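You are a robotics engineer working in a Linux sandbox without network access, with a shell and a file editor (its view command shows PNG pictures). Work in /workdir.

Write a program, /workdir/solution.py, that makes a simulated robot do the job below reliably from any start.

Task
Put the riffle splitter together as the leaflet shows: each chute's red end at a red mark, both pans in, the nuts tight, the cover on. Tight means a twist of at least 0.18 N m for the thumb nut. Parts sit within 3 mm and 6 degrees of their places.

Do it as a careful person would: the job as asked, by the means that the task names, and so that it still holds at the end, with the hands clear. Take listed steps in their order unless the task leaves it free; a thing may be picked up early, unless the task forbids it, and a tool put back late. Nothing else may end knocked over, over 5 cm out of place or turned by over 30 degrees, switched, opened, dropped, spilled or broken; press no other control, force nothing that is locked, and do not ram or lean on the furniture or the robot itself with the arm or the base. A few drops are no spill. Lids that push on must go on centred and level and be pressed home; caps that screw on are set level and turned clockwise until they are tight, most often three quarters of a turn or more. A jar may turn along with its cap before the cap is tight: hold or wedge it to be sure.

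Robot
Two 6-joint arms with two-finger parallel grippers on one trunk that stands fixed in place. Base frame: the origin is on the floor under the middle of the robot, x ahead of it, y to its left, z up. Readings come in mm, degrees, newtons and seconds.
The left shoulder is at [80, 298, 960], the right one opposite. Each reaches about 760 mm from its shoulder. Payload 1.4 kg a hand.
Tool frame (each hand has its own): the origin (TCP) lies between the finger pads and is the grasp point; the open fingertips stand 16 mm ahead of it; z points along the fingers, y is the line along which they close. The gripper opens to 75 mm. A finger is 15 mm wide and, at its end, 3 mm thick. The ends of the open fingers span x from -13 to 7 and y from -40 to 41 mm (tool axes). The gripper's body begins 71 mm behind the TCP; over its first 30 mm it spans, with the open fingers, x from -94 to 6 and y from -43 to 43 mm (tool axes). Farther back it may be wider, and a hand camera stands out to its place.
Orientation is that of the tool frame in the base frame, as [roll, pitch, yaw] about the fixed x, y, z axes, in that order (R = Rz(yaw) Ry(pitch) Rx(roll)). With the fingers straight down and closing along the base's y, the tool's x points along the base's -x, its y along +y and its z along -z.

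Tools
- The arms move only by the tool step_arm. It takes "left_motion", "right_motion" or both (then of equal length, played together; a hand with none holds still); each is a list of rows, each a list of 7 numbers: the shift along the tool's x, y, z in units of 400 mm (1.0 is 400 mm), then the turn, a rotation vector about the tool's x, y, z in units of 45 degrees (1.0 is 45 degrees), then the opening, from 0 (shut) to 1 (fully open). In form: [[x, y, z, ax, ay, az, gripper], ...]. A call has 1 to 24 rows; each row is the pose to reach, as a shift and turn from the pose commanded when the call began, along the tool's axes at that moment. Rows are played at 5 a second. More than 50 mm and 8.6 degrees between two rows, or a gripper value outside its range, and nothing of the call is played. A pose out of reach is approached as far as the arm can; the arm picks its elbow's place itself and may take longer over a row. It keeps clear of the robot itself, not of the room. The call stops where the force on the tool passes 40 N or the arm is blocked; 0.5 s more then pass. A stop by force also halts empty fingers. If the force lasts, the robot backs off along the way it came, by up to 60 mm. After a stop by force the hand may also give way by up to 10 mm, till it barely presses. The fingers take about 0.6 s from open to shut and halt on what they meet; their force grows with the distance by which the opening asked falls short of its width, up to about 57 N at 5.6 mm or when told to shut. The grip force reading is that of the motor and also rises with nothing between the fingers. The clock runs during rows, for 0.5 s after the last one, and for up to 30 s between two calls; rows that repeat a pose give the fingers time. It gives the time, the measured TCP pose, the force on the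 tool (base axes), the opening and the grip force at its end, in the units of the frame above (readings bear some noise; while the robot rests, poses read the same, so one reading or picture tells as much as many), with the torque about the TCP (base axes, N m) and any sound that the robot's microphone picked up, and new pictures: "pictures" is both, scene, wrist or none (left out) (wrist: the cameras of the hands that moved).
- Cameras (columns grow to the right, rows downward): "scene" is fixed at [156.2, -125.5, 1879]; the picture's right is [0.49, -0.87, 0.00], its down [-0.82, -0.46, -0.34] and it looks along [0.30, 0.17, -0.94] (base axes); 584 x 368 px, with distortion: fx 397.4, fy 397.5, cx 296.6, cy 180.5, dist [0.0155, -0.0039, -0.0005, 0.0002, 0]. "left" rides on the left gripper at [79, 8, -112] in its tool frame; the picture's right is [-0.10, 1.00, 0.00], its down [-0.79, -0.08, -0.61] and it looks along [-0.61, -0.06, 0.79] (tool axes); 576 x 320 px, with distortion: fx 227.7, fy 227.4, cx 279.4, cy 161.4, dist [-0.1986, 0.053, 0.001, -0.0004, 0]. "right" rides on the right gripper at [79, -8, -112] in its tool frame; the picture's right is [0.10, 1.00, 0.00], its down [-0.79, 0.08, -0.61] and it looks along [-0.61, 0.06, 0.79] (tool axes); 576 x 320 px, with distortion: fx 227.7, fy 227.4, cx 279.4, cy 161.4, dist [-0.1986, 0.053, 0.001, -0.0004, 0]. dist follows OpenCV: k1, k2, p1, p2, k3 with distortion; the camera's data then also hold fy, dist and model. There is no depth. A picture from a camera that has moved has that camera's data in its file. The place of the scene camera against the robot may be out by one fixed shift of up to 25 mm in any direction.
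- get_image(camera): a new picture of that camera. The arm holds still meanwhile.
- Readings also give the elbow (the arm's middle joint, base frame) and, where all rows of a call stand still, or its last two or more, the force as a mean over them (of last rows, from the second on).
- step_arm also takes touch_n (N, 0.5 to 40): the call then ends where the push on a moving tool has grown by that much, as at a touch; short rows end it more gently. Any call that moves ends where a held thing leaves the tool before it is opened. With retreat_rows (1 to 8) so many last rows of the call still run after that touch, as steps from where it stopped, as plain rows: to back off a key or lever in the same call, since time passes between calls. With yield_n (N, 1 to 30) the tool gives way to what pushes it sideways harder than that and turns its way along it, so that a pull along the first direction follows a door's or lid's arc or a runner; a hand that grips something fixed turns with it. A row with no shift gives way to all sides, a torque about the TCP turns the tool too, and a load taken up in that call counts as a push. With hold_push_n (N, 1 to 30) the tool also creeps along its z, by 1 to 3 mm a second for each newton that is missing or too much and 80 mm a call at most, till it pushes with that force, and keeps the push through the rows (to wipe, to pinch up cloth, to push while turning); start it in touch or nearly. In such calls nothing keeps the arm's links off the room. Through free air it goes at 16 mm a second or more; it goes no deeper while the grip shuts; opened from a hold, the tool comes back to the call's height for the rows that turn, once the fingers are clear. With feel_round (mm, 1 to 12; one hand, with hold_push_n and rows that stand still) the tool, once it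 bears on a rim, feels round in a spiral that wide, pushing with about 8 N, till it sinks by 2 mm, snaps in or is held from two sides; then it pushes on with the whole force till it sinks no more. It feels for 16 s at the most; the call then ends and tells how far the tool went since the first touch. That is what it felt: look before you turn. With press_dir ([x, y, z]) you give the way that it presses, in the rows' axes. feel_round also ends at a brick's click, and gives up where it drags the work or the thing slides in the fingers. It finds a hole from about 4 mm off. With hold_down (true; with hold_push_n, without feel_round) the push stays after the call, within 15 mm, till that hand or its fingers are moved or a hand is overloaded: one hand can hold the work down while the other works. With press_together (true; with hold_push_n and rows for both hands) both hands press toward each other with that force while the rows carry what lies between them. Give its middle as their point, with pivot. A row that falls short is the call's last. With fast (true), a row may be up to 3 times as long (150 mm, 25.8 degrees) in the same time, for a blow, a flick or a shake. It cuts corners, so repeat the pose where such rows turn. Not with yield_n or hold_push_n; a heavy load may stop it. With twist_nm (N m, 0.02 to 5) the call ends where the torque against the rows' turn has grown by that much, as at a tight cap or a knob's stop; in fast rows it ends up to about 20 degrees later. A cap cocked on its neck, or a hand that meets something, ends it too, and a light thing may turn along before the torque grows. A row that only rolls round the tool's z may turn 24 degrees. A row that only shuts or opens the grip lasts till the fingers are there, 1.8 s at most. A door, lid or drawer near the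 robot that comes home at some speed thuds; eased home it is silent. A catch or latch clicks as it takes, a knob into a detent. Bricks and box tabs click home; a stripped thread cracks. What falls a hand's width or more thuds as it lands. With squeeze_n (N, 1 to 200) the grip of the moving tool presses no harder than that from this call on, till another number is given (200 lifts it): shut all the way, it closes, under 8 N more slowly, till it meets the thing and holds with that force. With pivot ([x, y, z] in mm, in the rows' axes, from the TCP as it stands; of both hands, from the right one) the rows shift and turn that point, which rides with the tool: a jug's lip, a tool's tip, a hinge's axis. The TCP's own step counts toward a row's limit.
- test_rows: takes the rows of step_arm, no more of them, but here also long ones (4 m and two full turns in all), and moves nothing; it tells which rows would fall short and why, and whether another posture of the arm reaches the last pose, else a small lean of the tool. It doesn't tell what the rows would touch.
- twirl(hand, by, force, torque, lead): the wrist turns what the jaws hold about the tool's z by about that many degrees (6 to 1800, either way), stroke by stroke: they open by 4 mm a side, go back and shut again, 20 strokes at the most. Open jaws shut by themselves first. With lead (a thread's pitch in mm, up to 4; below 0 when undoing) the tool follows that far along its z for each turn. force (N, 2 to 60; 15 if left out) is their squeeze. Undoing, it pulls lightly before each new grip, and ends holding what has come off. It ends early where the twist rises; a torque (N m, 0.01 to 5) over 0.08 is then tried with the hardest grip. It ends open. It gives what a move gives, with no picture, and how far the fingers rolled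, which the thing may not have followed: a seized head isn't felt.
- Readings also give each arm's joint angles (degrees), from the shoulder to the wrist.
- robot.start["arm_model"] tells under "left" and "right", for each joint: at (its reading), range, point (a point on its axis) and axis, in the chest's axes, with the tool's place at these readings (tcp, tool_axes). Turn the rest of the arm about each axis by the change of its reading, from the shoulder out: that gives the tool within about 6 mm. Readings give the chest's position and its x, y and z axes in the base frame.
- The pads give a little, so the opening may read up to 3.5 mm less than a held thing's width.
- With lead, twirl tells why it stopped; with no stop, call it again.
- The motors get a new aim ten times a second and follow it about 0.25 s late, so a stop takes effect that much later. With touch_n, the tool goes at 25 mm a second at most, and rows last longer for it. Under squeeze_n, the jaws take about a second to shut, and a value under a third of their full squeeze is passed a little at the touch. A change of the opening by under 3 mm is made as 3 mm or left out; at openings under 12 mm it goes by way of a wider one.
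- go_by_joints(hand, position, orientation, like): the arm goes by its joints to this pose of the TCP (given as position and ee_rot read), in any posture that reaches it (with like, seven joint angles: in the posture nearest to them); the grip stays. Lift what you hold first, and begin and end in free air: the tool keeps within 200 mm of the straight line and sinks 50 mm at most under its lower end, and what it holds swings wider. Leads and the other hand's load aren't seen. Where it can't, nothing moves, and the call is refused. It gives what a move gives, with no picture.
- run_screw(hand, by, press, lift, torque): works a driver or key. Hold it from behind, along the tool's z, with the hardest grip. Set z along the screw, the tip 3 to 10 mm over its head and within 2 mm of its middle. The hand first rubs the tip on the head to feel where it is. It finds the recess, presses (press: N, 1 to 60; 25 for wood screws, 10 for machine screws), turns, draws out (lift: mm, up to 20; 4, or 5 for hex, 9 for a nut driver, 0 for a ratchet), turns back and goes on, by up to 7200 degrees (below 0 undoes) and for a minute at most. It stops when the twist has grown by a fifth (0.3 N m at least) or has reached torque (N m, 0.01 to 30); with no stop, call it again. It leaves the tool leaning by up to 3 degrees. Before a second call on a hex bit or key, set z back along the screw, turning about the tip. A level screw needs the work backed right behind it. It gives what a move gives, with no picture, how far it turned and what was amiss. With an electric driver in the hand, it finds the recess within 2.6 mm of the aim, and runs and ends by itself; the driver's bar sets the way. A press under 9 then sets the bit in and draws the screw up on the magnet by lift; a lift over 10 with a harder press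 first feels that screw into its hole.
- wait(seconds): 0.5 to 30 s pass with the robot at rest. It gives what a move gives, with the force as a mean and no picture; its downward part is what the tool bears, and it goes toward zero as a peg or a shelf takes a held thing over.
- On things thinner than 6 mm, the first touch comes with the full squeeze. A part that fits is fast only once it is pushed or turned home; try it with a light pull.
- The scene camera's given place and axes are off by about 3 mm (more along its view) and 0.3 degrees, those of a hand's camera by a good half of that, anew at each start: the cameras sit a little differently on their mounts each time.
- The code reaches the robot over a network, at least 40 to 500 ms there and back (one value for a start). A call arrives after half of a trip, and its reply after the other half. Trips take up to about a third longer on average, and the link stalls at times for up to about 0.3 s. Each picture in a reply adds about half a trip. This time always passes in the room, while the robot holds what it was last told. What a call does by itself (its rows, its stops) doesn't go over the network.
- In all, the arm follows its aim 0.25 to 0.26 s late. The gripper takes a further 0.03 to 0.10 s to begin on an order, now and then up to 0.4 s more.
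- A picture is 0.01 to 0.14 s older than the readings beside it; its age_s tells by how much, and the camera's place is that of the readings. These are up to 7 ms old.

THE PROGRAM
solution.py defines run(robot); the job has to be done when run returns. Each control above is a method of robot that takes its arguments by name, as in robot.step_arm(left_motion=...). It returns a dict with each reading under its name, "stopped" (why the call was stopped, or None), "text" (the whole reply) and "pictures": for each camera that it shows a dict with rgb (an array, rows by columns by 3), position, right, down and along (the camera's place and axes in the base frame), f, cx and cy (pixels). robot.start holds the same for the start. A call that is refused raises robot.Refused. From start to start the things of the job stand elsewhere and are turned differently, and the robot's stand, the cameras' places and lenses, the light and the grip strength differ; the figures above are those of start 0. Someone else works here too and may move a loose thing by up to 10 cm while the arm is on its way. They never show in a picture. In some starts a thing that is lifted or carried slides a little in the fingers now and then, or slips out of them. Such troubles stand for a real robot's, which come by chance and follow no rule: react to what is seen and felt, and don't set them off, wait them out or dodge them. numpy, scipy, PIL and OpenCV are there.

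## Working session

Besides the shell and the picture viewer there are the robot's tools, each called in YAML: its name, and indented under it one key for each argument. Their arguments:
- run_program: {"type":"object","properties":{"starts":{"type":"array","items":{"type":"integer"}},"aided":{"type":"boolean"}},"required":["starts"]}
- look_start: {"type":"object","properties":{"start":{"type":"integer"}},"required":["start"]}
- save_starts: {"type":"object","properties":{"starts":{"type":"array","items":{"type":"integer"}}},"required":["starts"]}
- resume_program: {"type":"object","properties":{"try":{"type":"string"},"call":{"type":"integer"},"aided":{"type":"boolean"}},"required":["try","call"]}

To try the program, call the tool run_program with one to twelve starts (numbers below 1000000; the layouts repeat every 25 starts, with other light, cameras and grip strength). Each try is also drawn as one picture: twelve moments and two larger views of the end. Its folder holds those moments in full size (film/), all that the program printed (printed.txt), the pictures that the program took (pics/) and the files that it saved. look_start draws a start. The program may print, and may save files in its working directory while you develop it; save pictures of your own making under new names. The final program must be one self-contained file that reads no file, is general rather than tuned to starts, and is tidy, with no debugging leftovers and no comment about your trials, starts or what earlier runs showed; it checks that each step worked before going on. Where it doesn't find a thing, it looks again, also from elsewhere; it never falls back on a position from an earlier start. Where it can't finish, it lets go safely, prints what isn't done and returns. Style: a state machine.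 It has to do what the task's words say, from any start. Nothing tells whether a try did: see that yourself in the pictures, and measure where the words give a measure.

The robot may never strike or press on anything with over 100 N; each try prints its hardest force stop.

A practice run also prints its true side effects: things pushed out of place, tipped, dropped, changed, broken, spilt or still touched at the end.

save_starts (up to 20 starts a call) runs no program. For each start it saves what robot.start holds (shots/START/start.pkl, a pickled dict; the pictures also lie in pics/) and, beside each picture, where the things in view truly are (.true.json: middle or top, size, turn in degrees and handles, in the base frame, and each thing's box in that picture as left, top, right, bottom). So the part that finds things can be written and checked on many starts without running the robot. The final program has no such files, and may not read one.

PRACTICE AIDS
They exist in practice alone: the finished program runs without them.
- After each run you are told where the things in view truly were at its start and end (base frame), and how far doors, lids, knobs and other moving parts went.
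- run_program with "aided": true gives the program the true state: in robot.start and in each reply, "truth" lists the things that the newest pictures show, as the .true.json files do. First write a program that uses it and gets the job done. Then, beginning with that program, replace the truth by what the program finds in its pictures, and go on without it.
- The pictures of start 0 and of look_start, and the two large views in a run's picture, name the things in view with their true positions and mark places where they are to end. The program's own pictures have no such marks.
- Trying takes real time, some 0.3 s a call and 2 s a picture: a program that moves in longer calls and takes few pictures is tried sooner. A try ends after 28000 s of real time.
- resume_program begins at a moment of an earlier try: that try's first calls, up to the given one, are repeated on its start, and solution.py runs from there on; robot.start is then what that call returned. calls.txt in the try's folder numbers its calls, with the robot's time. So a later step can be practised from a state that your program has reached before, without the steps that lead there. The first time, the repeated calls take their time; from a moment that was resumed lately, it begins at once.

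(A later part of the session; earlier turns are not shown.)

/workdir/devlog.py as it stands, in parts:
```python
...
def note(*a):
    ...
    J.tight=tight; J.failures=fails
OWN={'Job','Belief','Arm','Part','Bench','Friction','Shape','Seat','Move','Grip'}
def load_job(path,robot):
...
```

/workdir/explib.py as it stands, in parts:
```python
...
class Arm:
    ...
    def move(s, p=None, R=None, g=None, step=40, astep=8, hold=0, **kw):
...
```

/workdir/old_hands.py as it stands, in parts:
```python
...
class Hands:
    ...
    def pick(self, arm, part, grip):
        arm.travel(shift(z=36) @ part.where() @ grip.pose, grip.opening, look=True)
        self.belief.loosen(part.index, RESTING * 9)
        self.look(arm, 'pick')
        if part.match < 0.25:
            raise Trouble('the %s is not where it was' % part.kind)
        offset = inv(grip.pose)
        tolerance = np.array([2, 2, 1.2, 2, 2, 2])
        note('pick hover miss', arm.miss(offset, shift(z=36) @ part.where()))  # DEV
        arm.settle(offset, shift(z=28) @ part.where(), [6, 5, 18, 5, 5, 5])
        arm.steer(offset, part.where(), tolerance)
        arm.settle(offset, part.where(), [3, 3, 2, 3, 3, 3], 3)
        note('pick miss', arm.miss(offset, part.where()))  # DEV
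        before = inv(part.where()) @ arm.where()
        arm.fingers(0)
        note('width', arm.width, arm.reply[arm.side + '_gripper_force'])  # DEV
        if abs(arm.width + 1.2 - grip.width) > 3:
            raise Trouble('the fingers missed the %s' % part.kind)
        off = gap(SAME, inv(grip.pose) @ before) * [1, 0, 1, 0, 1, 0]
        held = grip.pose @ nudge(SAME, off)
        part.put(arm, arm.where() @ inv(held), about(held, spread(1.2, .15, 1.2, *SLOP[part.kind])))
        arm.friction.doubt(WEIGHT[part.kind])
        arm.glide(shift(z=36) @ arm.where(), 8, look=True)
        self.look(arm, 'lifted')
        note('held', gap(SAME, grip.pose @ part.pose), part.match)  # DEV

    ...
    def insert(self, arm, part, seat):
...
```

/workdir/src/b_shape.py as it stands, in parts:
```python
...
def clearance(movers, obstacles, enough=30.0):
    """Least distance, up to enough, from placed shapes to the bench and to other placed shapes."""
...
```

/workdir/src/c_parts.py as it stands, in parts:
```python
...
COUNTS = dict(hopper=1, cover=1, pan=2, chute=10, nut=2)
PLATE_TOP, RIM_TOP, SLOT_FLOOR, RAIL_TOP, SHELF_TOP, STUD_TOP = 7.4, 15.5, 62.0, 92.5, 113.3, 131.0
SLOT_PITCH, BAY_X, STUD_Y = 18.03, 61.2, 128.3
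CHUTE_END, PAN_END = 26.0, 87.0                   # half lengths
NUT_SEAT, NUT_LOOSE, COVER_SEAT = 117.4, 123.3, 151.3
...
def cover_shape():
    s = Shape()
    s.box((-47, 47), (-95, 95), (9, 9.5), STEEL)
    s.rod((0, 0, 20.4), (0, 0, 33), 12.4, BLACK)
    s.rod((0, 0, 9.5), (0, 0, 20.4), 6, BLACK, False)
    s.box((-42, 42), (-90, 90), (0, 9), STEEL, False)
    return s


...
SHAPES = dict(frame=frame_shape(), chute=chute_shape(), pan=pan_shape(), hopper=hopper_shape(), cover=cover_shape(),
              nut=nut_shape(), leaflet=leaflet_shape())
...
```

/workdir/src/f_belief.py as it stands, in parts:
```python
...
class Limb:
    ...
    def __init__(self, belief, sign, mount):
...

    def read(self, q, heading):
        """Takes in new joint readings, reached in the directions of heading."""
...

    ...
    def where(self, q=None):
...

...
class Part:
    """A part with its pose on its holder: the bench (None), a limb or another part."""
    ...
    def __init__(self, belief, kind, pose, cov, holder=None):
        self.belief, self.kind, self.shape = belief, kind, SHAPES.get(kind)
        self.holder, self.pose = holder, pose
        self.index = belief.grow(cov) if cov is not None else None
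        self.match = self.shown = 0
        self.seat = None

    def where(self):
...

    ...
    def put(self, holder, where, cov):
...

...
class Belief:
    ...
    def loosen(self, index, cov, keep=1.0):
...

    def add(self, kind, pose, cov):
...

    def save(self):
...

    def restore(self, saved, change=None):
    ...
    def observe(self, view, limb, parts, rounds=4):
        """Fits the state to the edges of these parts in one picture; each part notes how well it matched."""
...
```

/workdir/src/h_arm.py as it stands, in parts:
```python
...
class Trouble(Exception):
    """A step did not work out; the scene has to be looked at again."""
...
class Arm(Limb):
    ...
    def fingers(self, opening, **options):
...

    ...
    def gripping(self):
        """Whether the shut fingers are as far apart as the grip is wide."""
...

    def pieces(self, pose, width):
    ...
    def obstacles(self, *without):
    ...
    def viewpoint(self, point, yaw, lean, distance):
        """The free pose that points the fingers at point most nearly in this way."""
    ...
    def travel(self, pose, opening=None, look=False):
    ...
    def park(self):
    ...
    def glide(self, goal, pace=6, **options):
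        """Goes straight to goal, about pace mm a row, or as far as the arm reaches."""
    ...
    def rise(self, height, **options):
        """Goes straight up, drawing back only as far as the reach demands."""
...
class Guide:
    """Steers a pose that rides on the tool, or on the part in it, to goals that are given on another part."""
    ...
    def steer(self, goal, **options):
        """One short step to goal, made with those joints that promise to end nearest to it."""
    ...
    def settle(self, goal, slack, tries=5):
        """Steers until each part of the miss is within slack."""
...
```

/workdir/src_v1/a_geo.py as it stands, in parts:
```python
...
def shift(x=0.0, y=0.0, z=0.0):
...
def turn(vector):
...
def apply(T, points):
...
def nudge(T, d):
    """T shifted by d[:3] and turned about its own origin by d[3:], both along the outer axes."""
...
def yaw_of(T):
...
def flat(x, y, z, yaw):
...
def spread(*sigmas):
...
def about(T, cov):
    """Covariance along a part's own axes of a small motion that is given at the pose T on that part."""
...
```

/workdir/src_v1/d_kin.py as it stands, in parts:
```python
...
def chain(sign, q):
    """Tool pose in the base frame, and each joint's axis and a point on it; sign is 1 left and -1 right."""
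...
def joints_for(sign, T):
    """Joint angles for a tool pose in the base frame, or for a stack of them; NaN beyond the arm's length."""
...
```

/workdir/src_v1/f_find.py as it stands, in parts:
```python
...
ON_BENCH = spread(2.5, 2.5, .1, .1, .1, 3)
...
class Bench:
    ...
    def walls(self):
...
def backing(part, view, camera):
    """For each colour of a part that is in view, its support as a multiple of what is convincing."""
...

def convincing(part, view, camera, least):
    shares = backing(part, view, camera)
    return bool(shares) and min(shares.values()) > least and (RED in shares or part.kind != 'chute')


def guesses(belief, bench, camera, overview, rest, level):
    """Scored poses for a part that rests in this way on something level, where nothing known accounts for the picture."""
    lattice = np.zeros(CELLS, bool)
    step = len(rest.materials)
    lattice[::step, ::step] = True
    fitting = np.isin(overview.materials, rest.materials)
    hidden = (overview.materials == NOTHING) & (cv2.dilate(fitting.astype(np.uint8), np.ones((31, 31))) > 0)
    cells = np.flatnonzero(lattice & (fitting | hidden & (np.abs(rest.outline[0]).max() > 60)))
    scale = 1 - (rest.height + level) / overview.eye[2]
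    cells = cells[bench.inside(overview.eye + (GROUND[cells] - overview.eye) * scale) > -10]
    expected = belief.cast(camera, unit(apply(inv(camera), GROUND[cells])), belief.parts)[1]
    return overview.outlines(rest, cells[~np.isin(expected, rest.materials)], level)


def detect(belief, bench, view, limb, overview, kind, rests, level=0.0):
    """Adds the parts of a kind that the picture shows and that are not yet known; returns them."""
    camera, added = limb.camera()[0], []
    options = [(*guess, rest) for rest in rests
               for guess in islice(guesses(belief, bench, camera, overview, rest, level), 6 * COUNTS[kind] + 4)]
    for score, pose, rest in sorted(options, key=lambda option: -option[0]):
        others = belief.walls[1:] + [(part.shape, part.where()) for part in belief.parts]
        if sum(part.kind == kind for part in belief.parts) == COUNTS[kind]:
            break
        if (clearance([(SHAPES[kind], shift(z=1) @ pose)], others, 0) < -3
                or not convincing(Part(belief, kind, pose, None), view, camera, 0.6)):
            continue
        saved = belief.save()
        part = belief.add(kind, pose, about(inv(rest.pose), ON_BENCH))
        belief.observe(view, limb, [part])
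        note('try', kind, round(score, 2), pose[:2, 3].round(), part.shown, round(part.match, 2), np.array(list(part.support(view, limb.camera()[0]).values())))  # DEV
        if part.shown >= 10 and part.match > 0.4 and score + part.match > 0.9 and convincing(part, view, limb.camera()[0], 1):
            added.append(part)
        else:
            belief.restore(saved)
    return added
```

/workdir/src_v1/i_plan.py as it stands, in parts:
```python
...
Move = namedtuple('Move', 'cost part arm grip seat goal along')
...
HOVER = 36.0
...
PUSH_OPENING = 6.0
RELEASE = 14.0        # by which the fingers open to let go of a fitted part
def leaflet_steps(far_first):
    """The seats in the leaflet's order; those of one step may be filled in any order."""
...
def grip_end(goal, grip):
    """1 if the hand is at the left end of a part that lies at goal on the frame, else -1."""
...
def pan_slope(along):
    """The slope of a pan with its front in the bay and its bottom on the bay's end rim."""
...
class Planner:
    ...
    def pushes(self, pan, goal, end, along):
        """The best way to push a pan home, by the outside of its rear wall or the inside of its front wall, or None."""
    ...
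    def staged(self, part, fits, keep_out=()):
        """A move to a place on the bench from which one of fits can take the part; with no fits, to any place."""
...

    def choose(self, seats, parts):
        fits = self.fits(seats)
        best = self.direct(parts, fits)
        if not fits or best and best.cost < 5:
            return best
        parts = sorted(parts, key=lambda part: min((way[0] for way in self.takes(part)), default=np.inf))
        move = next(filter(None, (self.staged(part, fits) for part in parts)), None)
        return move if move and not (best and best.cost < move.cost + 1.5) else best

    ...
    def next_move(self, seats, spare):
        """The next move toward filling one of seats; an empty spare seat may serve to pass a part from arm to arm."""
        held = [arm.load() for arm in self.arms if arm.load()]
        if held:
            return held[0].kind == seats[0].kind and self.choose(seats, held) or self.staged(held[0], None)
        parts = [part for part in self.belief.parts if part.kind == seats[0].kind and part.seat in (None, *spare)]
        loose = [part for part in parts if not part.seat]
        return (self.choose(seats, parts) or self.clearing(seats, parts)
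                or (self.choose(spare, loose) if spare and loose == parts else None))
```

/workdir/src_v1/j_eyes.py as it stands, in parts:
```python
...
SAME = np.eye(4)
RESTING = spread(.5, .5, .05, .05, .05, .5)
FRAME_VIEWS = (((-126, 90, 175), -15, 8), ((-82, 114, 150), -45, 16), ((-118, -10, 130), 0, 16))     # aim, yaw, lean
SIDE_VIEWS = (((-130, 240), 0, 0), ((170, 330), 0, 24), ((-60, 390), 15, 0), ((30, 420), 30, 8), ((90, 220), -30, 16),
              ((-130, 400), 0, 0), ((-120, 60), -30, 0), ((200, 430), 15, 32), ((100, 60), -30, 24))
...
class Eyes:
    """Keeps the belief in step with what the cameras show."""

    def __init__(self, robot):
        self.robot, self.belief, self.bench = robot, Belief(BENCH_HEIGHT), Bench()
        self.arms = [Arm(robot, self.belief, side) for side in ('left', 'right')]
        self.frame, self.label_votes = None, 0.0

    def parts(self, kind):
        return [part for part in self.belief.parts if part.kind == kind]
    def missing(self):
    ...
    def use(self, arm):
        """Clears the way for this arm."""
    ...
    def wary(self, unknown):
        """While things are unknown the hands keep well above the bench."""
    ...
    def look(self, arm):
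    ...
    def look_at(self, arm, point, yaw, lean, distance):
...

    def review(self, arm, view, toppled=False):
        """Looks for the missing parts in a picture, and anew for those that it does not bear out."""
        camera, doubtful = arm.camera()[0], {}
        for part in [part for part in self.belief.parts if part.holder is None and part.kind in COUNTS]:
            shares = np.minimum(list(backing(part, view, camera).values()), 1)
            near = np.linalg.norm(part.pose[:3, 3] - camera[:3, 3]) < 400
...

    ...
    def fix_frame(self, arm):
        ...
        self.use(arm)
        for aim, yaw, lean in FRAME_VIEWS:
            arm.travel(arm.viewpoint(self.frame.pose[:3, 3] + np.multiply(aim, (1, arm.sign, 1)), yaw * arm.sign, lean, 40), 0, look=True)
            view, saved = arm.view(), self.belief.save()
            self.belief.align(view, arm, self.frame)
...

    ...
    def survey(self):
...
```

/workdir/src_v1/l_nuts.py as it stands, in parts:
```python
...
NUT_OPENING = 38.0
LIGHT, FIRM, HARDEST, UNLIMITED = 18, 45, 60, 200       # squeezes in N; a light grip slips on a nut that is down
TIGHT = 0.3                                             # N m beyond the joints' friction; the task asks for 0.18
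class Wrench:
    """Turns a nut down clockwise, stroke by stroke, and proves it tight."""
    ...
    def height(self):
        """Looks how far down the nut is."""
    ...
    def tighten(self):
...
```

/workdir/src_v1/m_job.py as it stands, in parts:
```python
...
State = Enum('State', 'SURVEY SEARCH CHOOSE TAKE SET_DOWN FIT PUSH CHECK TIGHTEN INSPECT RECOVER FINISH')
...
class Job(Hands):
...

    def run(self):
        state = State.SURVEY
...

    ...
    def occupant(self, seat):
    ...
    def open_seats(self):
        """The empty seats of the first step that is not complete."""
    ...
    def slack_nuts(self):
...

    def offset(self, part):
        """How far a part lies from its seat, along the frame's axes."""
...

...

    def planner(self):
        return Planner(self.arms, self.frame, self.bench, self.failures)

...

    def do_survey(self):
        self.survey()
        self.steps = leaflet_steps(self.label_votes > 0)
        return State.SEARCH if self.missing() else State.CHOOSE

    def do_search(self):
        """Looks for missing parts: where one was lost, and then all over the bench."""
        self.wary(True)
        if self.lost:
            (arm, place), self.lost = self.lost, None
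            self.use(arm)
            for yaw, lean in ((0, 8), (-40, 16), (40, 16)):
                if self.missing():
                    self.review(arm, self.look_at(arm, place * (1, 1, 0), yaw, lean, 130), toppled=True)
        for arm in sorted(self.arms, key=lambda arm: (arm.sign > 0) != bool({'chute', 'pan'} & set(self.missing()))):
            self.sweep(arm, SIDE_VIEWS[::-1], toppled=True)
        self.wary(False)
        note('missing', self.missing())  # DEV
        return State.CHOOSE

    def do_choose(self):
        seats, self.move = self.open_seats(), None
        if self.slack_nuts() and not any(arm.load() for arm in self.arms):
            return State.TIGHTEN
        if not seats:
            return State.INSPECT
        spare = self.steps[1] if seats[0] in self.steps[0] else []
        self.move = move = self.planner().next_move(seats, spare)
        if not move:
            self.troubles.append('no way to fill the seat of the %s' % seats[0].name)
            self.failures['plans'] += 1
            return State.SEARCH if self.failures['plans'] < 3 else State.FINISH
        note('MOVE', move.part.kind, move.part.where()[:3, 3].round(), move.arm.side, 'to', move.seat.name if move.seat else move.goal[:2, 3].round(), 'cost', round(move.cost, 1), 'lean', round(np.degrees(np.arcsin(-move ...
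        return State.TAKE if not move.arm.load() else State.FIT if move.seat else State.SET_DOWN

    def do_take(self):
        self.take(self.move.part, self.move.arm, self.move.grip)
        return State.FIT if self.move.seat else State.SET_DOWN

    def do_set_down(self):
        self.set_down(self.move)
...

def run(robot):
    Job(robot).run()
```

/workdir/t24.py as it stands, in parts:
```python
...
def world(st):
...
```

```bash
cd /workdir; cat > src/k_hands.py <<'EOF'


# ---------------------------------------------------------------- handling the parts

SLOP = dict(chute=(.3, 1.5, .3), pan=(2, 1.5, 1), hopper=(3, 1.5, 1), nut=(.5, 3, .5), cover=(1, 2, 1.5))   # degrees in the fingers
SWEEPS = ((3.5, 6), (4.5, 8), (3, 5), (5, 9), (4, 7), (6, 9))           # how far to rub, slowly one way and fast the other
UNLIMITED = 200                                                       # the squeeze that stands for the full one


class Hands(Eyes):
    """Takes parts, sets them down and fits them, watching each through the hand's camera."""

    def confirm(self, arm, part):
        """Makes sure that a part is still where it was seen."""
        self.belief.loosen(part.index, RESTING * 9)
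        self.review(arm, self.look(arm))
        if part.holder is self.frame and part.match < 0.2 < part.shown / 80:
            self.lose(part, arm)
        if part not in self.belief.parts:
            raise Trouble('the %s is not where it was' % part.kind)

    def look_at_load(self, arm, watcher=None, slide=1.0):
        """Looks at a held part, which may have slid between the pads."""
        load = arm.load()
        if not arm.gripping():
            raise Trouble('the %s has slipped' % load.kind)
        self.belief.loosen(load.index, about(inv(load.pose), spread(slide, .05, slide, *SLOP[load.kind])))
        view = self.look(watcher or arm)
        if not watcher:
            self.refit(load, view, arm, about(inv(load.pose), spread(4, .05, 4, .5, 7, .5)))
        note('  held', gap(SAME, arm.grip.pose @ load.pose).round(1), load.shown, load.match)  # DEV

    def take(self, part, arm, grip):
        guide, seen = Guide(arm, arm, SAME, part, (2, 1.2, 1.5, 1.5, 2.5, 1.5)), part.where()

        def above(height):
            return inv(part.where()) @ shift(z=height) @ part.where() @ grip.pose

        self.use(arm)
        arm.travel(guide.tool(above(HOVER)), grip.opening, look=True)
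        self.confirm(arm, part)
        if np.abs(gap(seen, part.where())).max() > 14:
            raise Trouble('the %s has been moved' % part.kind)
        guide.settle(above(HOVER), (14, 14, 18, 9, 9, 9), 2)
        guide.steer(above(20))
        guide.settle(above(20), (5, 3, 5, 4, 5, 4), 2)
        guide.steer(grip.pose, look=True)
        self.look(arm)
        guide.settle(grip.pose, (2.5, 2.5, 2.5, 2.5, 4, 2.5), 3)
        miss = guide.miss(grip.pose)
        arm.grip = grip
        arm.fingers(0, squeeze_n=UNLIMITED)
        note('  take', miss.round(1), 'width', arm.width, part.shown, part.match)  # DEV
        if not arm.gripping():
            arm.fingers(grip.opening)
            raise Trouble('the fingers missed the %s' % part.kind)
        tool = grip.pose @ nudge(SAME, -miss * (1, 0, 1, 0, 1, 0))
        part.source, part.seat = part.where(), None
        part.put(arm, arm.where() @ inv(tool), about(tool, spread(1.2, .15, 1.2, *SLOP[part.kind])))
        arm.rise(HOVER, look=True)
        self.look_at_load(arm, slide=0.5)

    def let_go(self, arm, opening, holder, pose, doubt):
        """Opens the fingers and lifts them off; the part is expected at pose on its new holder."""
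        part = arm.load()
        arm.fingers(opening)
        part.put(holder, holder.where() @ pose if holder else pose, doubt)
        if holder:
            self.unchecked.append(part)
        arm.rise(HOVER, look=True)

    def set_down(self, move):
        arm, place = move.arm, shift(*move.goal[:3, 3])
        guide = Guide(arm, move.part, inv(move.goal) @ place, Part(self.belief, None, place, None), (2, 2, 1, 1, 1, 2))
        arm.travel(guide.tool(shift(z=HOVER)), look=True)
        self.look_at_load(arm, slide=2)
        guide.steer(shift(z=9))
        guide.settle(shift(z=6), (4, 4, 4, 2.5, 2.5, 4), 2)
        guide.steer(shift(z=-2.5), free=False)
        note('  down', guide.miss(SAME).round(1))  # DEV
        rest = place @ flat(*guide.where()[:2, 3], 0, yaw_of(guide.where())) @ inv(guide.point)
        self.let_go(arm, move.grip.opening, None, rest, about(guide.point, ON_BENCH))
        self.confirm(arm, move.part)

    def guide_load(self, move, point, tolerance):
        """A guide for that point of the load which is to end at point on the frame."""
        return Guide(move.arm, move.part, inv(move.goal) @ shift(*point), self.frame, tolerance)

    def bring(self, guide, goal):
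        """Carries the load to goal over the frame, and looks at both."""
        guide.arm.travel(guide.tool(goal), look=True)
        self.look_at_load(guide.arm, slide=2)
        if self.frame.match < 0.25 < self.frame.shown / 160:
            self.belief.loosen(self.frame.index, spread(15, 15, 0, 0, 0, 4))
            guide.arm.fixed = False
            raise Trouble('the frame is not where it was')

    def fit_chute(self, move):
        """Dips the chute's near corner into the slot, then levels it, and lets it drop the last bit."""
        slot = move.goal[1, 3]
        guide = self.guide_load(move, (-CHUTE_END, slot, SLOT_FLOOR), (1.3, .4, 1.8, 1, 2, .7))
        gate = -1.5 * np.sign(slot) * (abs(slot) > 4 * SLOT_PITCH)          # a tower stands close by each end slot

        def at(x, y, z, pitch=10):
            return shift(x - CHUTE_END, slot + y, z) @ ry(-pitch)

        self.bring(guide, at(3, gate, 128))
        for _, sweep in SWEEPS:
            if guide.height() > SHELF_TOP - 6:
                guide.settle(at(3, gate, 120), (5, 1.4 if gate else 2.4, 10, 3, 4, 2.5), 4)
                guide.steer(at(3, gate, 99), free=False)
                guide.rub(lambda x, y: at(3, gate + y, SHELF_TOP - 3), (0, sweep), SHELF_TOP - 6, 1)
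            if guide.height() < SHELF_TOP - 6:
                guide.settle(at(3, 0, 97), (2.2, .7, 3.5, 1.5, 3, 1), 3)
                guide.steer(at(3, 0, 83), free=False)
                guide.rub(lambda x, y: at(3 + x, y, RAIL_TOP - 3), (3, sweep), RAIL_TOP - 4, 1)
                note('  dip', guide.miss(at(3, 0, 82)).round(1))  # DEV
            if guide.height() < RAIL_TOP - 3:
                guide.steer(at(-3, 0, 82, 8), free=False)
                guide.steer(at(-2, 0, 76, 0), free=False)
                note('  level', guide.miss(at(-2, 0, 76, 0)).round(1))  # DEV
                if apply(guide.where(), 2 * CHUTE_END * EX)[2] < RAIL_TOP - 5.5:
                    return self.let_go(move.arm, move.grip.width + 9, self.frame, move.goal, spread(1, 1, 3, 2, 2, 1))
            move.arm.glide(guide.tool(at(3, gate, max(guide.height() + 9, 102))), look=True)
            self.look_at_load(move.arm)
        raise Trouble('the chute does not go into its slot')

    def fit_pan(self, move):
        """Sets the pan's front end into the bay first, then lowers the end that is held and centres the whole."""
        end, side = grip_end(move.goal, move.grip), np.sign(move.goal[0, 3])
        front = move.goal[:3, 3] - end * PAN_END * EY
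        guide, back = self.guide_load(move, front, (.7, 1, 1.5, .8, 1.5, .6)), max(move.along, 9)
        whole = Guide(move.arm, move.part, SAME, self.frame, (.5, 1, 1.5, .8, 1.5, .7))

        def at(x, y, z, slope):
            return shift(*front) @ shift(side * x, end * y, z) @ rx(end * slope)

        self.bring(guide, at(10, back, 30, 8))
        for x in (1, 0, 2.5, -1, 1, 3):
            guide.steer(at(x + 1, back, 16, 8), look=True)
            self.look_at_load(move.arm, slide=0.3)
            guide.settle(at(x, back, 13, 8), (1.5, 3, 3.5, 2, 2.5, 1.2), 4)
            guide.steer(at(x, back, 0, 8), free=False, look=True)
            self.look_at_load(move.arm, slide=0.3)
            note('  front', guide.miss(at(0, back, 0, 8)).round(1))  # DEV
            if guide.height() < RIM_TOP - 3:
                break
        else:
            raise Trouble('the pan does not go into its bay')
        if not move.along:
            guide.steer(at(0, -2, 1.5, 4.5), free=False)
        rest = at(0, move.along, 0, pan_slope(move.along)) @ inv(guide.point)
        for _ in range(4):
            whole.steer(shift(z=3) @ rest, free=False, look=True)
            self.look_at_load(move.arm, slide=0.3)
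            whole.settle(shift(z=2.5) @ rest, (1, 3, 2.5, 1.5, 4, 1), 4)
            whole.steer(rest, free=False)
            note('  rest', whole.miss(rest).round(1))  # DEV
            if abs(whole.miss(rest)[0]) < 1.5 and abs(whole.miss(rest)[5]) < 1.5:
                break
        sideways = (whole.where()[:3, 3] - rest[:3, 3]) * (1, 1, 0)
        self.let_go(move.arm, move.grip.width + RELEASE, self.frame, shift(*sideways) @ rest, spread(2, 2, 2, 1.5, 2, 1))

    def push_pan(self, pan, goal, end, push):
        """Pushes a pan along its bay with the fingertips until it drops in."""
        arm = push.arm
        guide = Guide(arm, arm, push.tip, self.frame, (.8, .8, 1.5, 3, 3, 3))

        def at(back, up=0):
            return push.place @ shift(0, end * back, up)

        self.use(arm)
        arm.travel(guide.tool(at(end * pan.pose[1, 3] + 12, HOVER)), PUSH_OPENING, look=True)
        self.look(arm)
        guide.steer(at(end * pan.pose[1, 3] + 12, 15))
        guide.settle(at(end * pan.pose[1, 3] + 8), (2, 5, 3, 5, 5, 5), 3)
        self.unchecked.append(pan)
        for along in (40, 10, 0, -1.5, -3, -5):
            if along < end * pan.pose[1, 3] - 1.5:
                arm.glide(guide.tool(at(along)), 3, free=False, look=True)
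                reached = min(end * (guide.where()[1, 3] - push.place[1, 3]), end * pan.pose[1, 3])
                front = goal[:3, 3] - end * PAN_END * EY
                pose = shift(*front) @ shift(y=end * max(reached, -2)) @ rx(end * pan_slope(reached)) @ shift(*-front) @ goal
                pan.put(self.frame, self.frame.where() @ pose, spread(2, 2.5, 1.5, 1, 1, 1.2))
                self.look(arm)
                note('  pushed', along, round(reached, 1), gap(goal, pan.pose).round(1), pan.shown, pan.match)  # DEV
        arm.glide(guide.tool(at(14, 4)))
        arm.rise(HOVER, look=True)

    def thread(self, guide, at, sweep):
        """Lowers a hole of the load over a stud, along at(z, x, y); says whether it is on."""
        guide.steer(at(STUD_TOP + 8), look=True)
        self.look_at_load(guide.arm, slide=0.3)
        guide.settle(at(STUD_TOP + 4), 2 * guide.tolerance, 4)
        guide.steer(at(STUD_TOP - 6), free=False)
        guide.rub(lambda x, y: at(STUD_TOP - 2, x, y), sweep, STUD_TOP - 6)
        guide.steer(at(STUD_TOP - 11), free=False, look=True)
        self.look_at_load(guide.arm, slide=0.3)
        note('  on stud', guide.miss(at(STUD_TOP)).round(1))  # DEV
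        return self.on_stud(guide)

    @staticmethod
    def on_stud(guide):
        x, y, z = guide.where()[:3, 3]
        return z < STUD_TOP - 4.3 and np.hypot(x, abs(y) - STUD_Y) < 6

    def fit_hopper(self, move):
        """Threads the near ear onto its stud, then swings the far ear onto the other while the free hand watches."""
        arm, end = move.arm, grip_end(move.goal, move.grip)
        watcher = next(other for other in self.arms if other is not arm)
        near, far = (self.guide_load(move, (0, k * STUD_Y, SHELF_TOP), tolerance)
                     for k, tolerance in ((end, (.45, .45, 1.5, .6, .8, .6)), (-end, (.6, 1.5, 1.5, .6, .8, .3))))

        def at(z, x=0, y=0, slope=4.5, yaw=0):
            return shift(x, end * STUD_Y + y, z) @ rz(yaw) @ rx(-end * slope)

        def beyond(slope, x=0, y=0):
            return at(119, 0, y, slope, np.degrees(end * x / (2 * STUD_Y))) @ shift(y=-2 * end * STUD_Y)

        self.bring(near, at(150))
        self.look_at(watcher, apply(self.frame.where(), (0, -end * STUD_Y, STUD_TOP)), 40 * end, 24, 70)
        for slow, fast in 2 * SWEEPS:
            if not (self.on_stud(near) or self.thread(near, at, (slow, fast))):
                continue
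            for _ in range(3):
                self.look_at_load(arm, watcher, 0.1)
                note('  far ear', far.miss(beyond(4)).round(1))  # DEV
                if np.all(np.abs(far.miss(beyond(4))[[0, 2, 4]]) < (2.5, 6, 2.5)):
                    break
                far.steer(beyond(4), free=False)
            far.steer(beyond(1), free=False)
            far.rub(lambda y, x: beyond(2, x, y), (slow, 1.6 * fast), STUD_TOP - 7)
            far.steer(beyond(0), free=False)
            self.look_at_load(arm, watcher, 0.1)
            note('  far in', far.miss(beyond(0)).round(1), near.height())  # DEV
            if self.on_stud(far) and self.on_stud(near):
                break
        else:
            raise Trouble('the hopper does not go onto the studs')
        near.steer(at(SHELF_TOP - 2, slope=0), free=False)
        self.let_go(arm, move.grip.width + RELEASE, self.frame, move.goal, spread(1, 1, 3, 1, 2, .5))
        self.look(watcher)

    def fit_nut(self, move):
        """Lowers the nut over its stud until it rests on the thread."""
        guide = self.guide_load(move, move.goal[:3, 3], (.45, .45, 1.5, 1.2, 1.2, 4))

        def at(z, x=0, y=0):
            return shift(x, move.goal[1, 3] + y, z)

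        self.bring(guide, at(160))
        if not any(self.thread(guide, at, sweep) for sweep in 2 * SWEEPS):
            raise Trouble('the nut does not go onto its stud')
        self.let_go(move.arm, move.grip.width + RELEASE, self.frame, move.goal, spread(1, 1, 3, 2, 2, .1))

    def fit_cover(self, move):
        """Dips one corner of the cover's plug into the hopper, slides it into the hopper's corner, and levels it."""
        arm, whole = move.arm, self.guide_load(move, move.goal[:3, 3], (.5, .5, 1.5, .5, .8, .4))
        self.bring(whole, shift(z=COVER_SEAT + HOVER))
        for (i, j), sweep in zip(2 * ((1, 1), (-1, -1), (1, -1), (-1, 1)), SWEEPS):
            corner = self.guide_load(move, (i * PLUG[0], j * PLUG[1], COVER_SEAT), (1.2, 1.2, 1.5, .6, 1, .4))

            def at(out, z, slant):
                return shift(i * (PLUG[0] + out), j * (PLUG[1] + out), COVER_SEAT + z) @ ry(5 * i * slant) @ rx(-2.5 * j * slant)

            corner.steer(at(-5, 17, 1), look=True)
            self.look_at_load(arm, slide=0.3)
            corner.settle(at(-5, 13, 1), (2.5, 2.5, 3, 1.2, 2, .7), 3)
            corner.steer(at(-5, 1, 1), free=False)
            corner.steer(at(7, 1, 1), free=False)
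            corner.steer(at(5, -3, 0), free=False)
            note('  corner', corner.miss(at(0, 0, 0)).round(1), whole.height())  # DEV
            whole.rub(lambda x, y: shift(x, y, COVER_SEAT), sweep, COVER_SEAT + 1)
            whole.steer(shift(z=COVER_SEAT - 4), free=False, look=True)
            self.look_at_load(arm, slide=0.3)
            note('  cover', whole.miss(shift(z=COVER_SEAT)).round(1))  # DEV
            if whole.height() < COVER_SEAT + 2.5:
                break
        self.let_go(arm, move.grip.width + RELEASE, self.frame, move.goal, spread(2, 2, 3, 1, 2, 1))
EOF
python - <<'EOF'
def sub(path, old, new, count=1):
    s=open(path).read(); assert old in s, (path, old[:60]); open(path,'w').write(s.replace(old,new,count))
def cut(path,a,b,new):
    s=open(path).read(); i=s.index(a); j=s.index(b,i) if b else len(s); open(path,'w').write(s[:i]+new+s[j:])
sub('src/c_parts.py',"CHUTE_END, PAN_END = 26.0, 87.0                   # half lengths","CHUTE_END, PAN_END, PLUG = 26.0, 87.0, (42, 90)   # half lengths, and half sizes of the cover's plug")
sub('src/c_parts.py',"s.box((-42, 42), (-90, 90), (0, 9), STEEL, False)","s.box((-PLUG[0], PLUG[0]), (-PLUG[1], PLUG[1]), (0, 9), STEEL, False)")
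sub('src/l_nuts.py',"LIGHT, FIRM, HARDEST, UNLIMITED = 18, 45, 60, 200       #","LIGHT, FIRM, HARDEST = 18, 45, 60                       #")
sub('src/f_belief.py',"        self.seat = None\n","        self.seat = self.source = None\n")
sub('src/i_plan.py',"""            return held[0].kind == seats[0].kind and self.choose(seats, held) or self.staged(held[0], None)
""","""            return held[0].kind == seats[0].kind and self.choose(seats, held) or self.put_away(held[0])
""")
sub('src/i_plan.py',"""    def choose(self, seats, parts):
""",'''    def put_away(self, part):
        """A move that sets a held part down in a free place, or else where it was taken."""
        return self.staged(part, None) or Move(0.0, part, part.holder, self.grips[part.kind][-1], None, part.source, 0.0)

    def choose(self, seats, parts):
''')
p='src/f_find.py'
cut(p,'def detect(',None,'''def prove(belief, view, limb, kind, pose, cov, least):
    """Adds and returns a part near pose, if its edges match at least that well and its colours do not speak against it."""
    saved = belief.save()
    part = belief.add(kind, pose, cov)
    belief.observe(view, limb, [part])
    shares = backing(part, view, limb.camera()[0])
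    note('try', kind, pose[:3, 3].round(), part.shown, round(part.match, 2), round(least, 2), np.array(list(shares.values())))  # DEV
    if part.shown >= 10 and part.match > least and min(shares.values(), default=2) > 1 and (RED in shares or kind != 'chute'):
        return part
    belief.restore(saved)


def detect(belief, bench, view, limb, overview, kind, rests, level=0.0):
    """Adds the parts of a kind that the picture shows and that are not yet known; returns them."""
    camera, added = limb.camera()[0], []
    options = [(*guess, rest) for rest in rests
               for guess in islice(guesses(belief, bench, camera, overview, rest, level), 6 * COUNTS[kind] + 4)]
    for score, pose, rest in sorted(options, key=lambda option: -option[0]):
        others = belief.walls[1:] + [(part.shape, part.where()) for part in belief.parts]
        if sum(part.kind == kind for part in belief.parts) == COUNTS[kind]:
            break
        if clearance([(SHAPES[kind], shift(z=1) @ pose)], others, 0) > -3 and plausible(Part(belief, kind, pose, None), view, camera):
            added.append(prove(belief, view, limb, kind, pose, about(inv(rest.pose), ON_BENCH), max(0.4, 0.9 - score)))
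    return list(filter(None, added))
''')
cut(p,'def convincing(','def guesses(','''def plausible(part, view, camera):
    shares = backing(part, view, camera)
    return min(shares.values(), default=0) > 0.6 and (RED in shares or part.kind != 'chute')


''')
p='src/j_eyes.py'
sub(p,"""        self.frame, self.label_votes = None, 0.0
""","""        self.frame, self.label_votes = None, 0.0
        self.unchecked, self.lost = [], []          # parts let go on the frame; parts that are not where they were
""")
sub(p,"""    def review(self, arm""",'''    def look_at_frame(self, arm, aim, yaw, lean):
        arm.travel(arm.viewpoint(self.frame.pose[:3, 3] + np.multiply(aim, (1, arm.sign, 1)), yaw * arm.sign, lean, 40), 0, look=True)

    def refit(self, part, view, arm, doubt):
        """Fits a part that matches badly anew from farther off, and keeps that if it is clearly better."""
        saved, match, shown = self.belief.save(), part.match, part.shown
        if match < 0.5 and shown >= 8:
            self.belief.loosen(part.index, doubt)
            self.belief.observe(view, arm, [part], 6)
            note('  refit', part.kind, shown, match, part.shown, part.match)  # DEV
            if part.match < max(match + 0.2, 0.45) or part.shown < 0.6 * shown:
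                self.belief.restore(saved)
                part.match, part.shown = match, shown

    def lose(self, part, arm):
        note('LOST', part.kind, part.where()[:3, 3])  # DEV
        self.lost.append((arm, part.kind, part.where()))
        self.belief.parts.remove(part)

    def fallen(self, kind, pose):
        """Where a part ends if it falls straight down from pose."""
        others = [(part.shape, part.where()) for part in self.belief.parts if not isinstance(part.holder, Limb)]
        while (room := clearance([(SHAPES[kind], pose)], others)) > 1.5:
            pose = shift(z=-room) @ pose
        return pose

    def retrieve(self, arm, kind, pose, seats):
        """Looks for a part round the pose where it was lost: on the bench, in the seats below, and on what lies below."""
        below = self.fallen(kind, pose)
        seats = [self.frame.where() @ seat for seat in seats]
        options = sorted((seat for seat in seats if np.linalg.norm((seat - pose)[:2, 3]) < 20),
                         key=lambda seat: np.linalg.norm(gap(pose, seat)))[:2] + [below] * bool(below[2, 3] > 5)
        self.use(arm)
        for yaw, lean in SECOND_LOOKS:
            if kind not in self.missing():
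                break
            view = self.look_at(arm, below[:3, 3], yaw, lean, 130)
            self.review(arm, view, toppled=True)
            for option in options:
                part = kind in self.missing() and prove(self.belief, view, arm, kind, option, spread(3, 3, 6, 4, 4, 3), 0.5)
                if part:
                    part.put(self.frame, part.pose, spread(1.5, 1.5, 2, 2, 2, 1.5))
                    self.unchecked.append(part)

    def review(self, arm''')
sub(p,"""        for aim, yaw, lean in FRAME_VIEWS:
            arm.travel(arm.viewpoint(self.frame.pose[:3, 3] + np.multiply(aim, (1, arm.sign, 1)), yaw * arm.sign, lean, 40), 0, look=True)
""","""        for aim in FRAME_VIEWS:
            self.look_at_frame(arm, *aim)
""")
sub(p,"SIDE_VIEWS = ","SECOND_LOOKS = ((0, 8), (-40, 20), (40, 20))                                                          # yaw, lean\nSIDE_VIEWS = ")
p='src/m_job.py'
cut(p,"    def __init__(self, robot):","    def run(self)","""    def __init__(self, robot):
        super().__init__(robot)
        self.steps, self.move, self.short_pan, self.inspected = [], None, None, True
        self.tight, self.failures, self.troubles = set(), Counter(), []

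""")
cut(p,"    def offset(self, part)","    def planner(self)",'''    def places(self, kind, part=None):
        """The poses in the seats of a kind that hold no other part, each with its seat."""
        return [(seat, pose) for step in self.steps for seat in step if seat.kind == kind and self.occupant(seat) in (None, part)
                for pose in seat.poses]

    def nearest(self, part):
        """The seat that a part on the frame is nearest to, its pose there, and the way from that to the part."""
        return min(((seat, pose, gap(pose, part.pose)) for seat, pose in self.places(part.kind, part)),
                   key=lambda option: np.linalg.norm(option[2]))

    def in_place(self, part):
        seat, _, offset = self.nearest(part)
        note('  seat', seat.name, offset.round(1), part.shown, part.match)  # DEV
        if part.kind == 'nut':
            return np.abs(offset[:2]).max() < 3 and offset[2] < 3.5
        return np.all(np.abs(offset) < (2.8 if self.failures[part] else 2.4, 3, 2.5, 4, 5, 4))

    def short(self, part):
        """Whether this is a pan that lies in line with its bay but not yet in it."""
        offset = np.abs(self.nearest(part)[2])
        return part.kind == 'pan' and offset[0] < 7 and offset[1] > 2 and offset[2] > 2 and offset[3:].max() < 10

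    def last_arm(self):
        return min(self.arms, key=lambda arm: (arm.picture is None, arm.parked))

''')
cut(p,"    def do_survey(self)","def run(robot)",'''    def do_survey(self):
        self.survey()
        self.steps = self.steps or leaflet_steps(self.label_votes > 0)
        return State.SEARCH if self.missing() else State.CHOOSE

    def do_search(self):
        """Looks for missing parts: where one was lost, and then all over the bench."""
        self.wary(True)
        while self.lost:
            arm, kind, pose = self.lost.pop()
            self.retrieve(arm, kind, pose, [pose for _, pose in self.places(kind)])
        for arm in sorted(self.arms, key=lambda arm: (arm.sign > 0) != bool({'chute', 'pan'} & set(self.missing()))):
            self.sweep(arm, SIDE_VIEWS[::-1], toppled=True)
        self.wary(False)
        note('missing', self.missing())  # DEV
        return State.CHOOSE

    def do_choose(self):
        seats, self.move = self.open_seats(), None
        if not any(arm.load() for arm in self.arms):
            if self.unchecked:
                return State.CHECK
            if self.slack_nuts():
                return State.TIGHTEN
            if not self.inspected and (not seats or seats[0].kind == 'hopper'):
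                return State.INSPECT
        if not seats:
            return State.FINISH
        spare = self.steps[1] if seats[0] in self.steps[0] else []
        self.move = move = self.planner().next_move(seats, spare)
        if not move:
            self.troubles.append('no way to fill the seat of the %s' % seats[0].name)
            self.failures['plans'] += 1
            self.unchecked = [part for part in self.belief.parts if part.holder is self.frame and not part.seat]
            return State.SEARCH if self.failures['plans'] < 4 else State.FINISH
        note('MOVE', move.part.kind, move.part.where()[:3, 3].round(), move.arm.side, 'to', move.seat.name if move.seat else move.goal[:2, 3].round(), 'cost', round(move.cost, 1), 'lean', round(np.degrees(np.arcsin(-move.grip.pose[2, 0]))), 'along', move.along)  # DEV
        return State.TAKE if not move.arm.load() else State.FIT if move.seat else State.SET_DOWN

    def do_take(self):
        self.take(self.move.part, self.move.arm, self.move.grip)
        return State.FIT if self.move.seat else State.SET_DOWN

    def do_set_down(self):
        self.set_down(self.move)
        return State.CHOOSE

    def do_fit(self):
        getattr(self, 'fit_' + self.move.part.kind)(self.move)
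        self.inspected = False
        return State.CHECK

    def do_check(self):
        """Looks, if need be from more sides, whether a part on the frame has come to rest in a seat."""
        part, arm = self.unchecked.pop(), self.last_arm()
        part.seat = None
        self.look(arm)
        for yaw, lean in SECOND_LOOKS:
            if part.match > 0.3 and part.shown >= 8 and (self.in_place(part) or self.short(part)):
                break
            self.use(arm)
            self.belief.loosen(part.index, spread(1, 1, 2, 1, 1, 1))
            aim = part.where()[:3, 3] + (0, 0.6 * arm.sign * part.shape.high[1], part.shape.high[2])
            self.refit(part, self.look_at(arm, aim, yaw, lean, 60), arm, spread(3, 3, 9, 5, 7, 3))
        if part.match < 0.2:
            self.lose(part, arm)
        elif self.in_place(part):
            part.seat = self.nearest(part)[0]
            return State.CHOOSE
        elif self.short(part) and self.failures['push', part] < 4:
            self.short_pan = part
            return State.PUSH
        self.failures[part] += 1
        raise Trouble('the %s is not in its seat' % part.kind)

    def do_push(self):
        pan = self.short_pan
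        self.failures['push', pan] += 1
        goal, end = self.nearest(pan)[1], int(np.sign(pan.pose[1, 3]))
        push = self.planner().pushes(pan, goal, end, abs(pan.pose[1, 3]))
        if not push:
            raise Trouble('there is no room to push the pan')
        note('push', push.arm.side, push.cost, push.place[:3, 3])  # DEV
        self.push_pan(pan, goal, end, push)
        return State.CHECK

    def do_tighten(self):
        nut = self.slack_nuts()[0]
        try:
            Wrench(self, nut).tighten()
        except Trouble:
            self.unchecked.append(nut)
            raise
        self.tight.add(nut)
        return State.CHOOSE

    def do_inspect(self):
        """Looks once more at the parts that lie loose in their seats: before the hopper hides the chutes, and at the end."""
        self.inspected, arm = True, self.last_arm()
        kinds = ('pan', 'chute' if self.open_seats() else 'cover')
        parts = [part for part in self.belief.parts if part.seat and part.kind in kinds]
        for part in parts:
            self.belief.loosen(part.index, spread(.5, .5, 1, .5, .5, .5))
        self.use(arm)
        self.look_at_frame(arm, *FRAME_VIEWS[1])
        self.look(arm)
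        self.unchecked += [part for part in parts if part.shown >= 20 and (part.match < 0.15 or not self.in_place(part))]
        return State.CHOOSE

    def do_recover(self):
        """Gets the hands clear after a trouble, and notes what has been dropped and what has failed."""
        move, self.move = self.move, None
        if move:
            self.failures[move.part] += 1
            self.failures[move.part, move.arm, id(move.grip)] += 2
            self.failures[move.seat and move.seat.name] += 1
            if self.failures[move.part] > 3 and move.part.holder is None and move.part in self.belief.parts:
                self.lose(move.part, move.arm)
        for arm in self.arms:
            if arm.load():
                arm.fingers(0)
                if not arm.gripping():
                    self.lose(arm.load(), arm)
            elif arm.opening < 1 < arm.width:
                arm.fingers(arm.width + RELEASE, squeeze_n=UNLIMITED)
            if not arm.parked and clearance(arm.pieces(arm.where(), arm.width), arm.obstacles(), 12) < 12:
                arm.rise(HOVER)
        if not all(arm.fixed for arm in self.arms) or not self.steps:
            return State.SURVEY
        self.wary(False)
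        return State.SEARCH if self.missing() and not any(arm.load() for arm in self.arms) else State.CHOOSE

    def do_finish(self):
        """Puts down what is held, takes the hands clear and tells what is not done."""
        for arm in 3 * self.arms:
            with suppress(Trouble, self.robot.Refused):
                if arm.load() and arm.gripping():
                    self.set_down(self.planner().put_away(arm.load()))
                arm.park()
        undone = ['the %s is not in place' % seat.name for step in self.steps or leaflet_steps(True) for seat in step if not self.occupant(seat)]
        undone += ['the %s is not tight' % nut.seat.name for nut in self.slack_nuts()]
        print('Not done: %s. Last trouble: %s.' % ('; '.join(undone), self.troubles[-1]) if undone else 'The splitter is assembled.')


''')
EOF
sed -i "s/'Friction',//" devlog.py; ls runs/018_start3/states | head -5; grep -n "def head" -A8 replay.py | cut -c1-200; grep -n "def loaded" -A8 replay.py | cut -c1-200
```

```text
0017_CHOOSE.pkl
0017_TAKE.pkl
0023_FIT.pkl
0033_CHOOSE.pkl
0033_TAKE.pkl
25:def head(arm,rep):
26-    q=joints_for(arm.sign,read_pose(rep,arm.side)); d=q-arm.q
27-    arm.heading=np.where(np.abs(d)>.1,np.sign(d),arm.heading); arm.take(loaded(rep))
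19:def loaded(rep):
20-    for c,p in (rep.get('pictures') or {}).items():
21-        if p.get('rgb') is None: p['rgb']=np.array(Image.open(p['path']).convert('RGB'))
22-    return rep
23-class Fake:
24-    def __init__(s,T): s.start=loaded(T[0]); s.Refused=RuntimeError
25-def head(arm,rep):
26-    q=joints_for(arm.sign,read_pose(rep,arm.side)); d=q-arm.q
27-    arm.heading=np.where(np.abs(d)>.1,np.sign(d),arm.heading); arm.take(loaded(rep))
```

```bash
cd /workdir; cat > mock.py <<'EOF'
import os
os.environ['DEVLOG']='/workdir/tmp/mock.log'
exec(open('/workdir/t24.py').read().split('def gname')[0]); exec(open('/workdir/devlog.py').read())
dump_job=lambda *a:None
class Refused(Exception): pass
class Mock:
    Refused=Refused
    def __init__(s,st): s.start=pickle.load(open(f'/workdir/shots/{st%25}/start.pkl','rb')); s.n=0; s.clock=0; s.rng=np.random.default_rng(1); s.hook=None
    def bind(s,J): s.J=J; s.cmd={a.side:chain(a.sign,a.command)[0] for a in J.arms}; s.q={a.side:a.q.copy() for a in J.arms}; s.w={a.side:a.width for a in J.arms}
    def step_arm(s,**k):
        s.n+=1; rep=dict(stopped=None,pictures={})
        for a in s.J.arms:
            rows=k.get(a.side+'_motion')
            if rows:
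                assert len(rows)<=24; base=last=s.cmd[a.side]; s.clock+=len(rows)/5+.7
                for r in rows:
                    T=base@shift(*np.array(r[:3])*400)@turn(np.array(r[3:6])*45); g=gap(last,T); last=T
                    assert np.linalg.norm(g[:3])<50 and np.linalg.norm(g[3:])<8.6
                    c=joints_for(a.sign,T); q=s.q[a.side]; e=s.rng.normal(0,.5*ROUGH)*(r is rows[-1])
                    s.q[a.side]=np.clip(q,c-a.lag(q,1)+a.trim+e,c-a.lag(q,-1)+a.trim+e)
                s.cmd[a.side]=last; w=rows[-1][6]*75
                if w<1: w=s.w[a.side] if s.w[a.side]<1 or a.load() else (25 if s.J.slack_nuts() and k.get('squeeze_n') else a.grip.width if k.get('squeeze_n') else 0)
                if k.get('squeeze_n'): s.sq=k['squeeze_n']
                s.w[a.side]=w
            T=chain(a.sign,s.q[a.side])[0]; q=s.q[a.side]
            rep.update({a.side+'_position':T[:3,3],a.side+'_ee_rot':Rotation.from_matrix(T[:3,:3]).as_euler('xyz',degrees=True),a.side+'_joint angles':np.insert(q,2,0),a.side+'_width':s.w[a.side],a.side+'_moment':[0,0,.5*(getattr(s,'sq',0)==45)]})
        if s.hook: s.hook(rep)
        return rep
def look(self,arm):
    arm.picture=None
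    for p in self.belief.parts: p.match,p.shown=.9,50
    for n in self.slack_nuts():
        if sys._getframe(1).f_code.co_name=='height': n.pose=n.pose.copy(); n.pose[2,3]=max(n.pose[2,3]-2,NUT_SEAT)
Eyes.look=look; Eyes.review=lambda *a,**k:None
def job(st):
    E=world(st); R=ROB[0]=Mock(st); J=Job(R); J.belief,J.arms,J.frame,J.bench=E.belief,E.arms,E.frame,E.bench
    for a in J.arms: a.robot=R; a.command=a.q.copy(); a.fixed=True; a.opening=20
    R.bind(J); J.survey=lambda:None; J.label_votes=1
    return J,R
if __name__=='__main__':
    rub=Guide.rub
    if os.environ.get('RUB'): Guide.rub=lambda s,at,sw,d,calls=2: rub(s,at,sw,-99,calls)
    for st in sys.argv[1:]:
        t=time.time(); J,R=job(int(st)); J.run(); print(st,R.n,'calls',round(R.clock),'s',round(time.time()-t),J.troubles,flush=True)
EOF
(timeout 500 python mock.py 3 2>&1 | tail -8); grep -E "rub|corner|far|rest|on stud|cover" tmp/mock.log | cut -c1-140 | tail -30
```

```text
Not done: the chute 1 is not in place; the chute 3 is not in place; the chute 5 is not in place; the chute 7 is not in place; the chute 9 is not in place; the chute 2 is not in place; the chute 4 is not in place; the chute 6 is not in place; the chute 8 is not in place; the chute 10 is not in place; the hopper is not in place; the left nut is not in place; the right nut is not in place; the cover is not in place. Last trouble: no way to fill the seat of the chute 1.
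3 92 calls 201 s 172 ['no free way for the right arm', 'no free way for the right arm', 'no free way for the right arm', 'no free way for the right arm', 'no free way for the right arm', 'no free way for the right arm', 'no free way for the right arm', 'no free way for the right arm', 'no free way for the right arm', 'no free way for the right arm', 'no free way for the right arm', 'no free way for the right arm', 'no free way for the right arm', 'no free way for the right arm', 'no free way for the right arm', 'no free way for the right arm', 'no free way for the right arm', 'no free way for the right arm', 'no free way for the right arm', 'no free way for the right arm', 'no free way for the right arm', 'no free way for the right arm', 'no way to fill the seat of the chute 1', 'no way to fill the seat of the chute 1', 'no way to fill the seat of the chute 1', 'no way to fill the seat of the chute 1']
[15 37s 15r] MOVE pan [ 469. -281.    0.] right to far pan cost 6.1 lean 22 along 78.0
[22 54s 20r] MOVE pan [ 470. -283.   38.] right to far pan cost 4.4 lean 22 along 78.0
[23 54s 26r] MOVE pan [ 470. -283.   38.] right to far pan cost 4.7 lean 22 along 78.0
[24 55s 31r] MOVE pan [ 470. -284.   38.] right to far pan cost 5.0 lean 22 along 78.0
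[25 56s 36r] MOVE pan [ 470. -284.   39.] right to far pan cost 5.3 lean 22 along 78.0
[26 57s 42r] MOVE pan [ 470. -284.   39.] right to far pan cost 5.6 lean 22 along 78.0
[27 58s 48r] MOVE pan [ 470. -284.   39.] right to far pan cost 5.9 lean 22 along 78.0
[28 59s 53r] MOVE pan [ 470. -284.   39.] right to far pan cost 6.2 lean 22 along 78.0
[29 60s 58r] MOVE pan [ 471. -284.   40.] right to far pan cost 6.5 lean 22 along 78.0
[30 61s 65r] MOVE pan [ 471. -284.   40.] right to far pan cost 6.8 lean 22 along 78.0
[31 62s 70r] MOVE pan [ 471. -284.   40.] right to far pan cost 7.1 lean 22 along 78.0
[32 63s 76r] MOVE pan [ 471. -284.   40.] right to far pan cost 7.4 lean 22 along 78.0
[33 63s 81r] MOVE pan [ 471. -284.   40.] right to far pan cost 7.7 lean 22 along 78.0
[34 64s 87r] MOVE pan [ 471. -284.   40.] right to far pan cost 8.0 lean 22 along 78.0
[35 65s 92r] MOVE pan [ 471. -284.   40.] right to far pan cost 8.3 lean 22 along 78.0
[36 66s 97r] MOVE pan [ 471. -284.   40.] right to far pan cost 8.6 lean 22 along 78.0
[37 67s 102r] MOVE pan [ 471. -284.   40.] right to far pan cost 8.9 lean 22 along 78.0
[38 68s 108r] MOVE pan [ 471. -284.   40.] right to far pan cost 9.2 lean 22 along 78.0
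[39 69s 113r] MOVE pan [ 471. -284.   40.] right to far pan cost 9.5 lean 22 along 78.0
[40 70s 119r] MOVE pan [ 471. -284.   40.] right to far pan cost 9.8 lean 22 along 78.0
[41 71s 124r] MOVE pan [ 471. -284.   40.] right to far pan cost 10.1 lean 22 along 78.0
[42 72s 130r] MOVE pan [ 471. -284.   40.] right to far pan cost 10.4 lean 22 along 78.0
[53 97s 133r]   rest [-0.1  0.6  0.7 -0.3  4.6 -0.3]
[55 100s 133r]   seat far pan [ -0.1 -77.2   7.2  -4.7  -0.    0. ] 50 0.9
[55 100s 133r]   seat far pan [ -0.1 -77.2   7.2  -4.7  -0.    0. ] 50 0.9
[65 126s 135r]   seat far pan [ 0.  2.  0.  0.  0. -0.] 50 0.9
[65 126s 135r]   seat far pan [ 0.  2.  0.  0.  0. -0.] 50 0.9
[77 160s 137r]   rest [ 0.5 -0.5  0.  -0.4 -3.6 -0.7]
[79 163s 145r] MOVE cover [514. -68. 152.] right to [ 527. -316.] cost 3.0 lean 28 along 0.0
```

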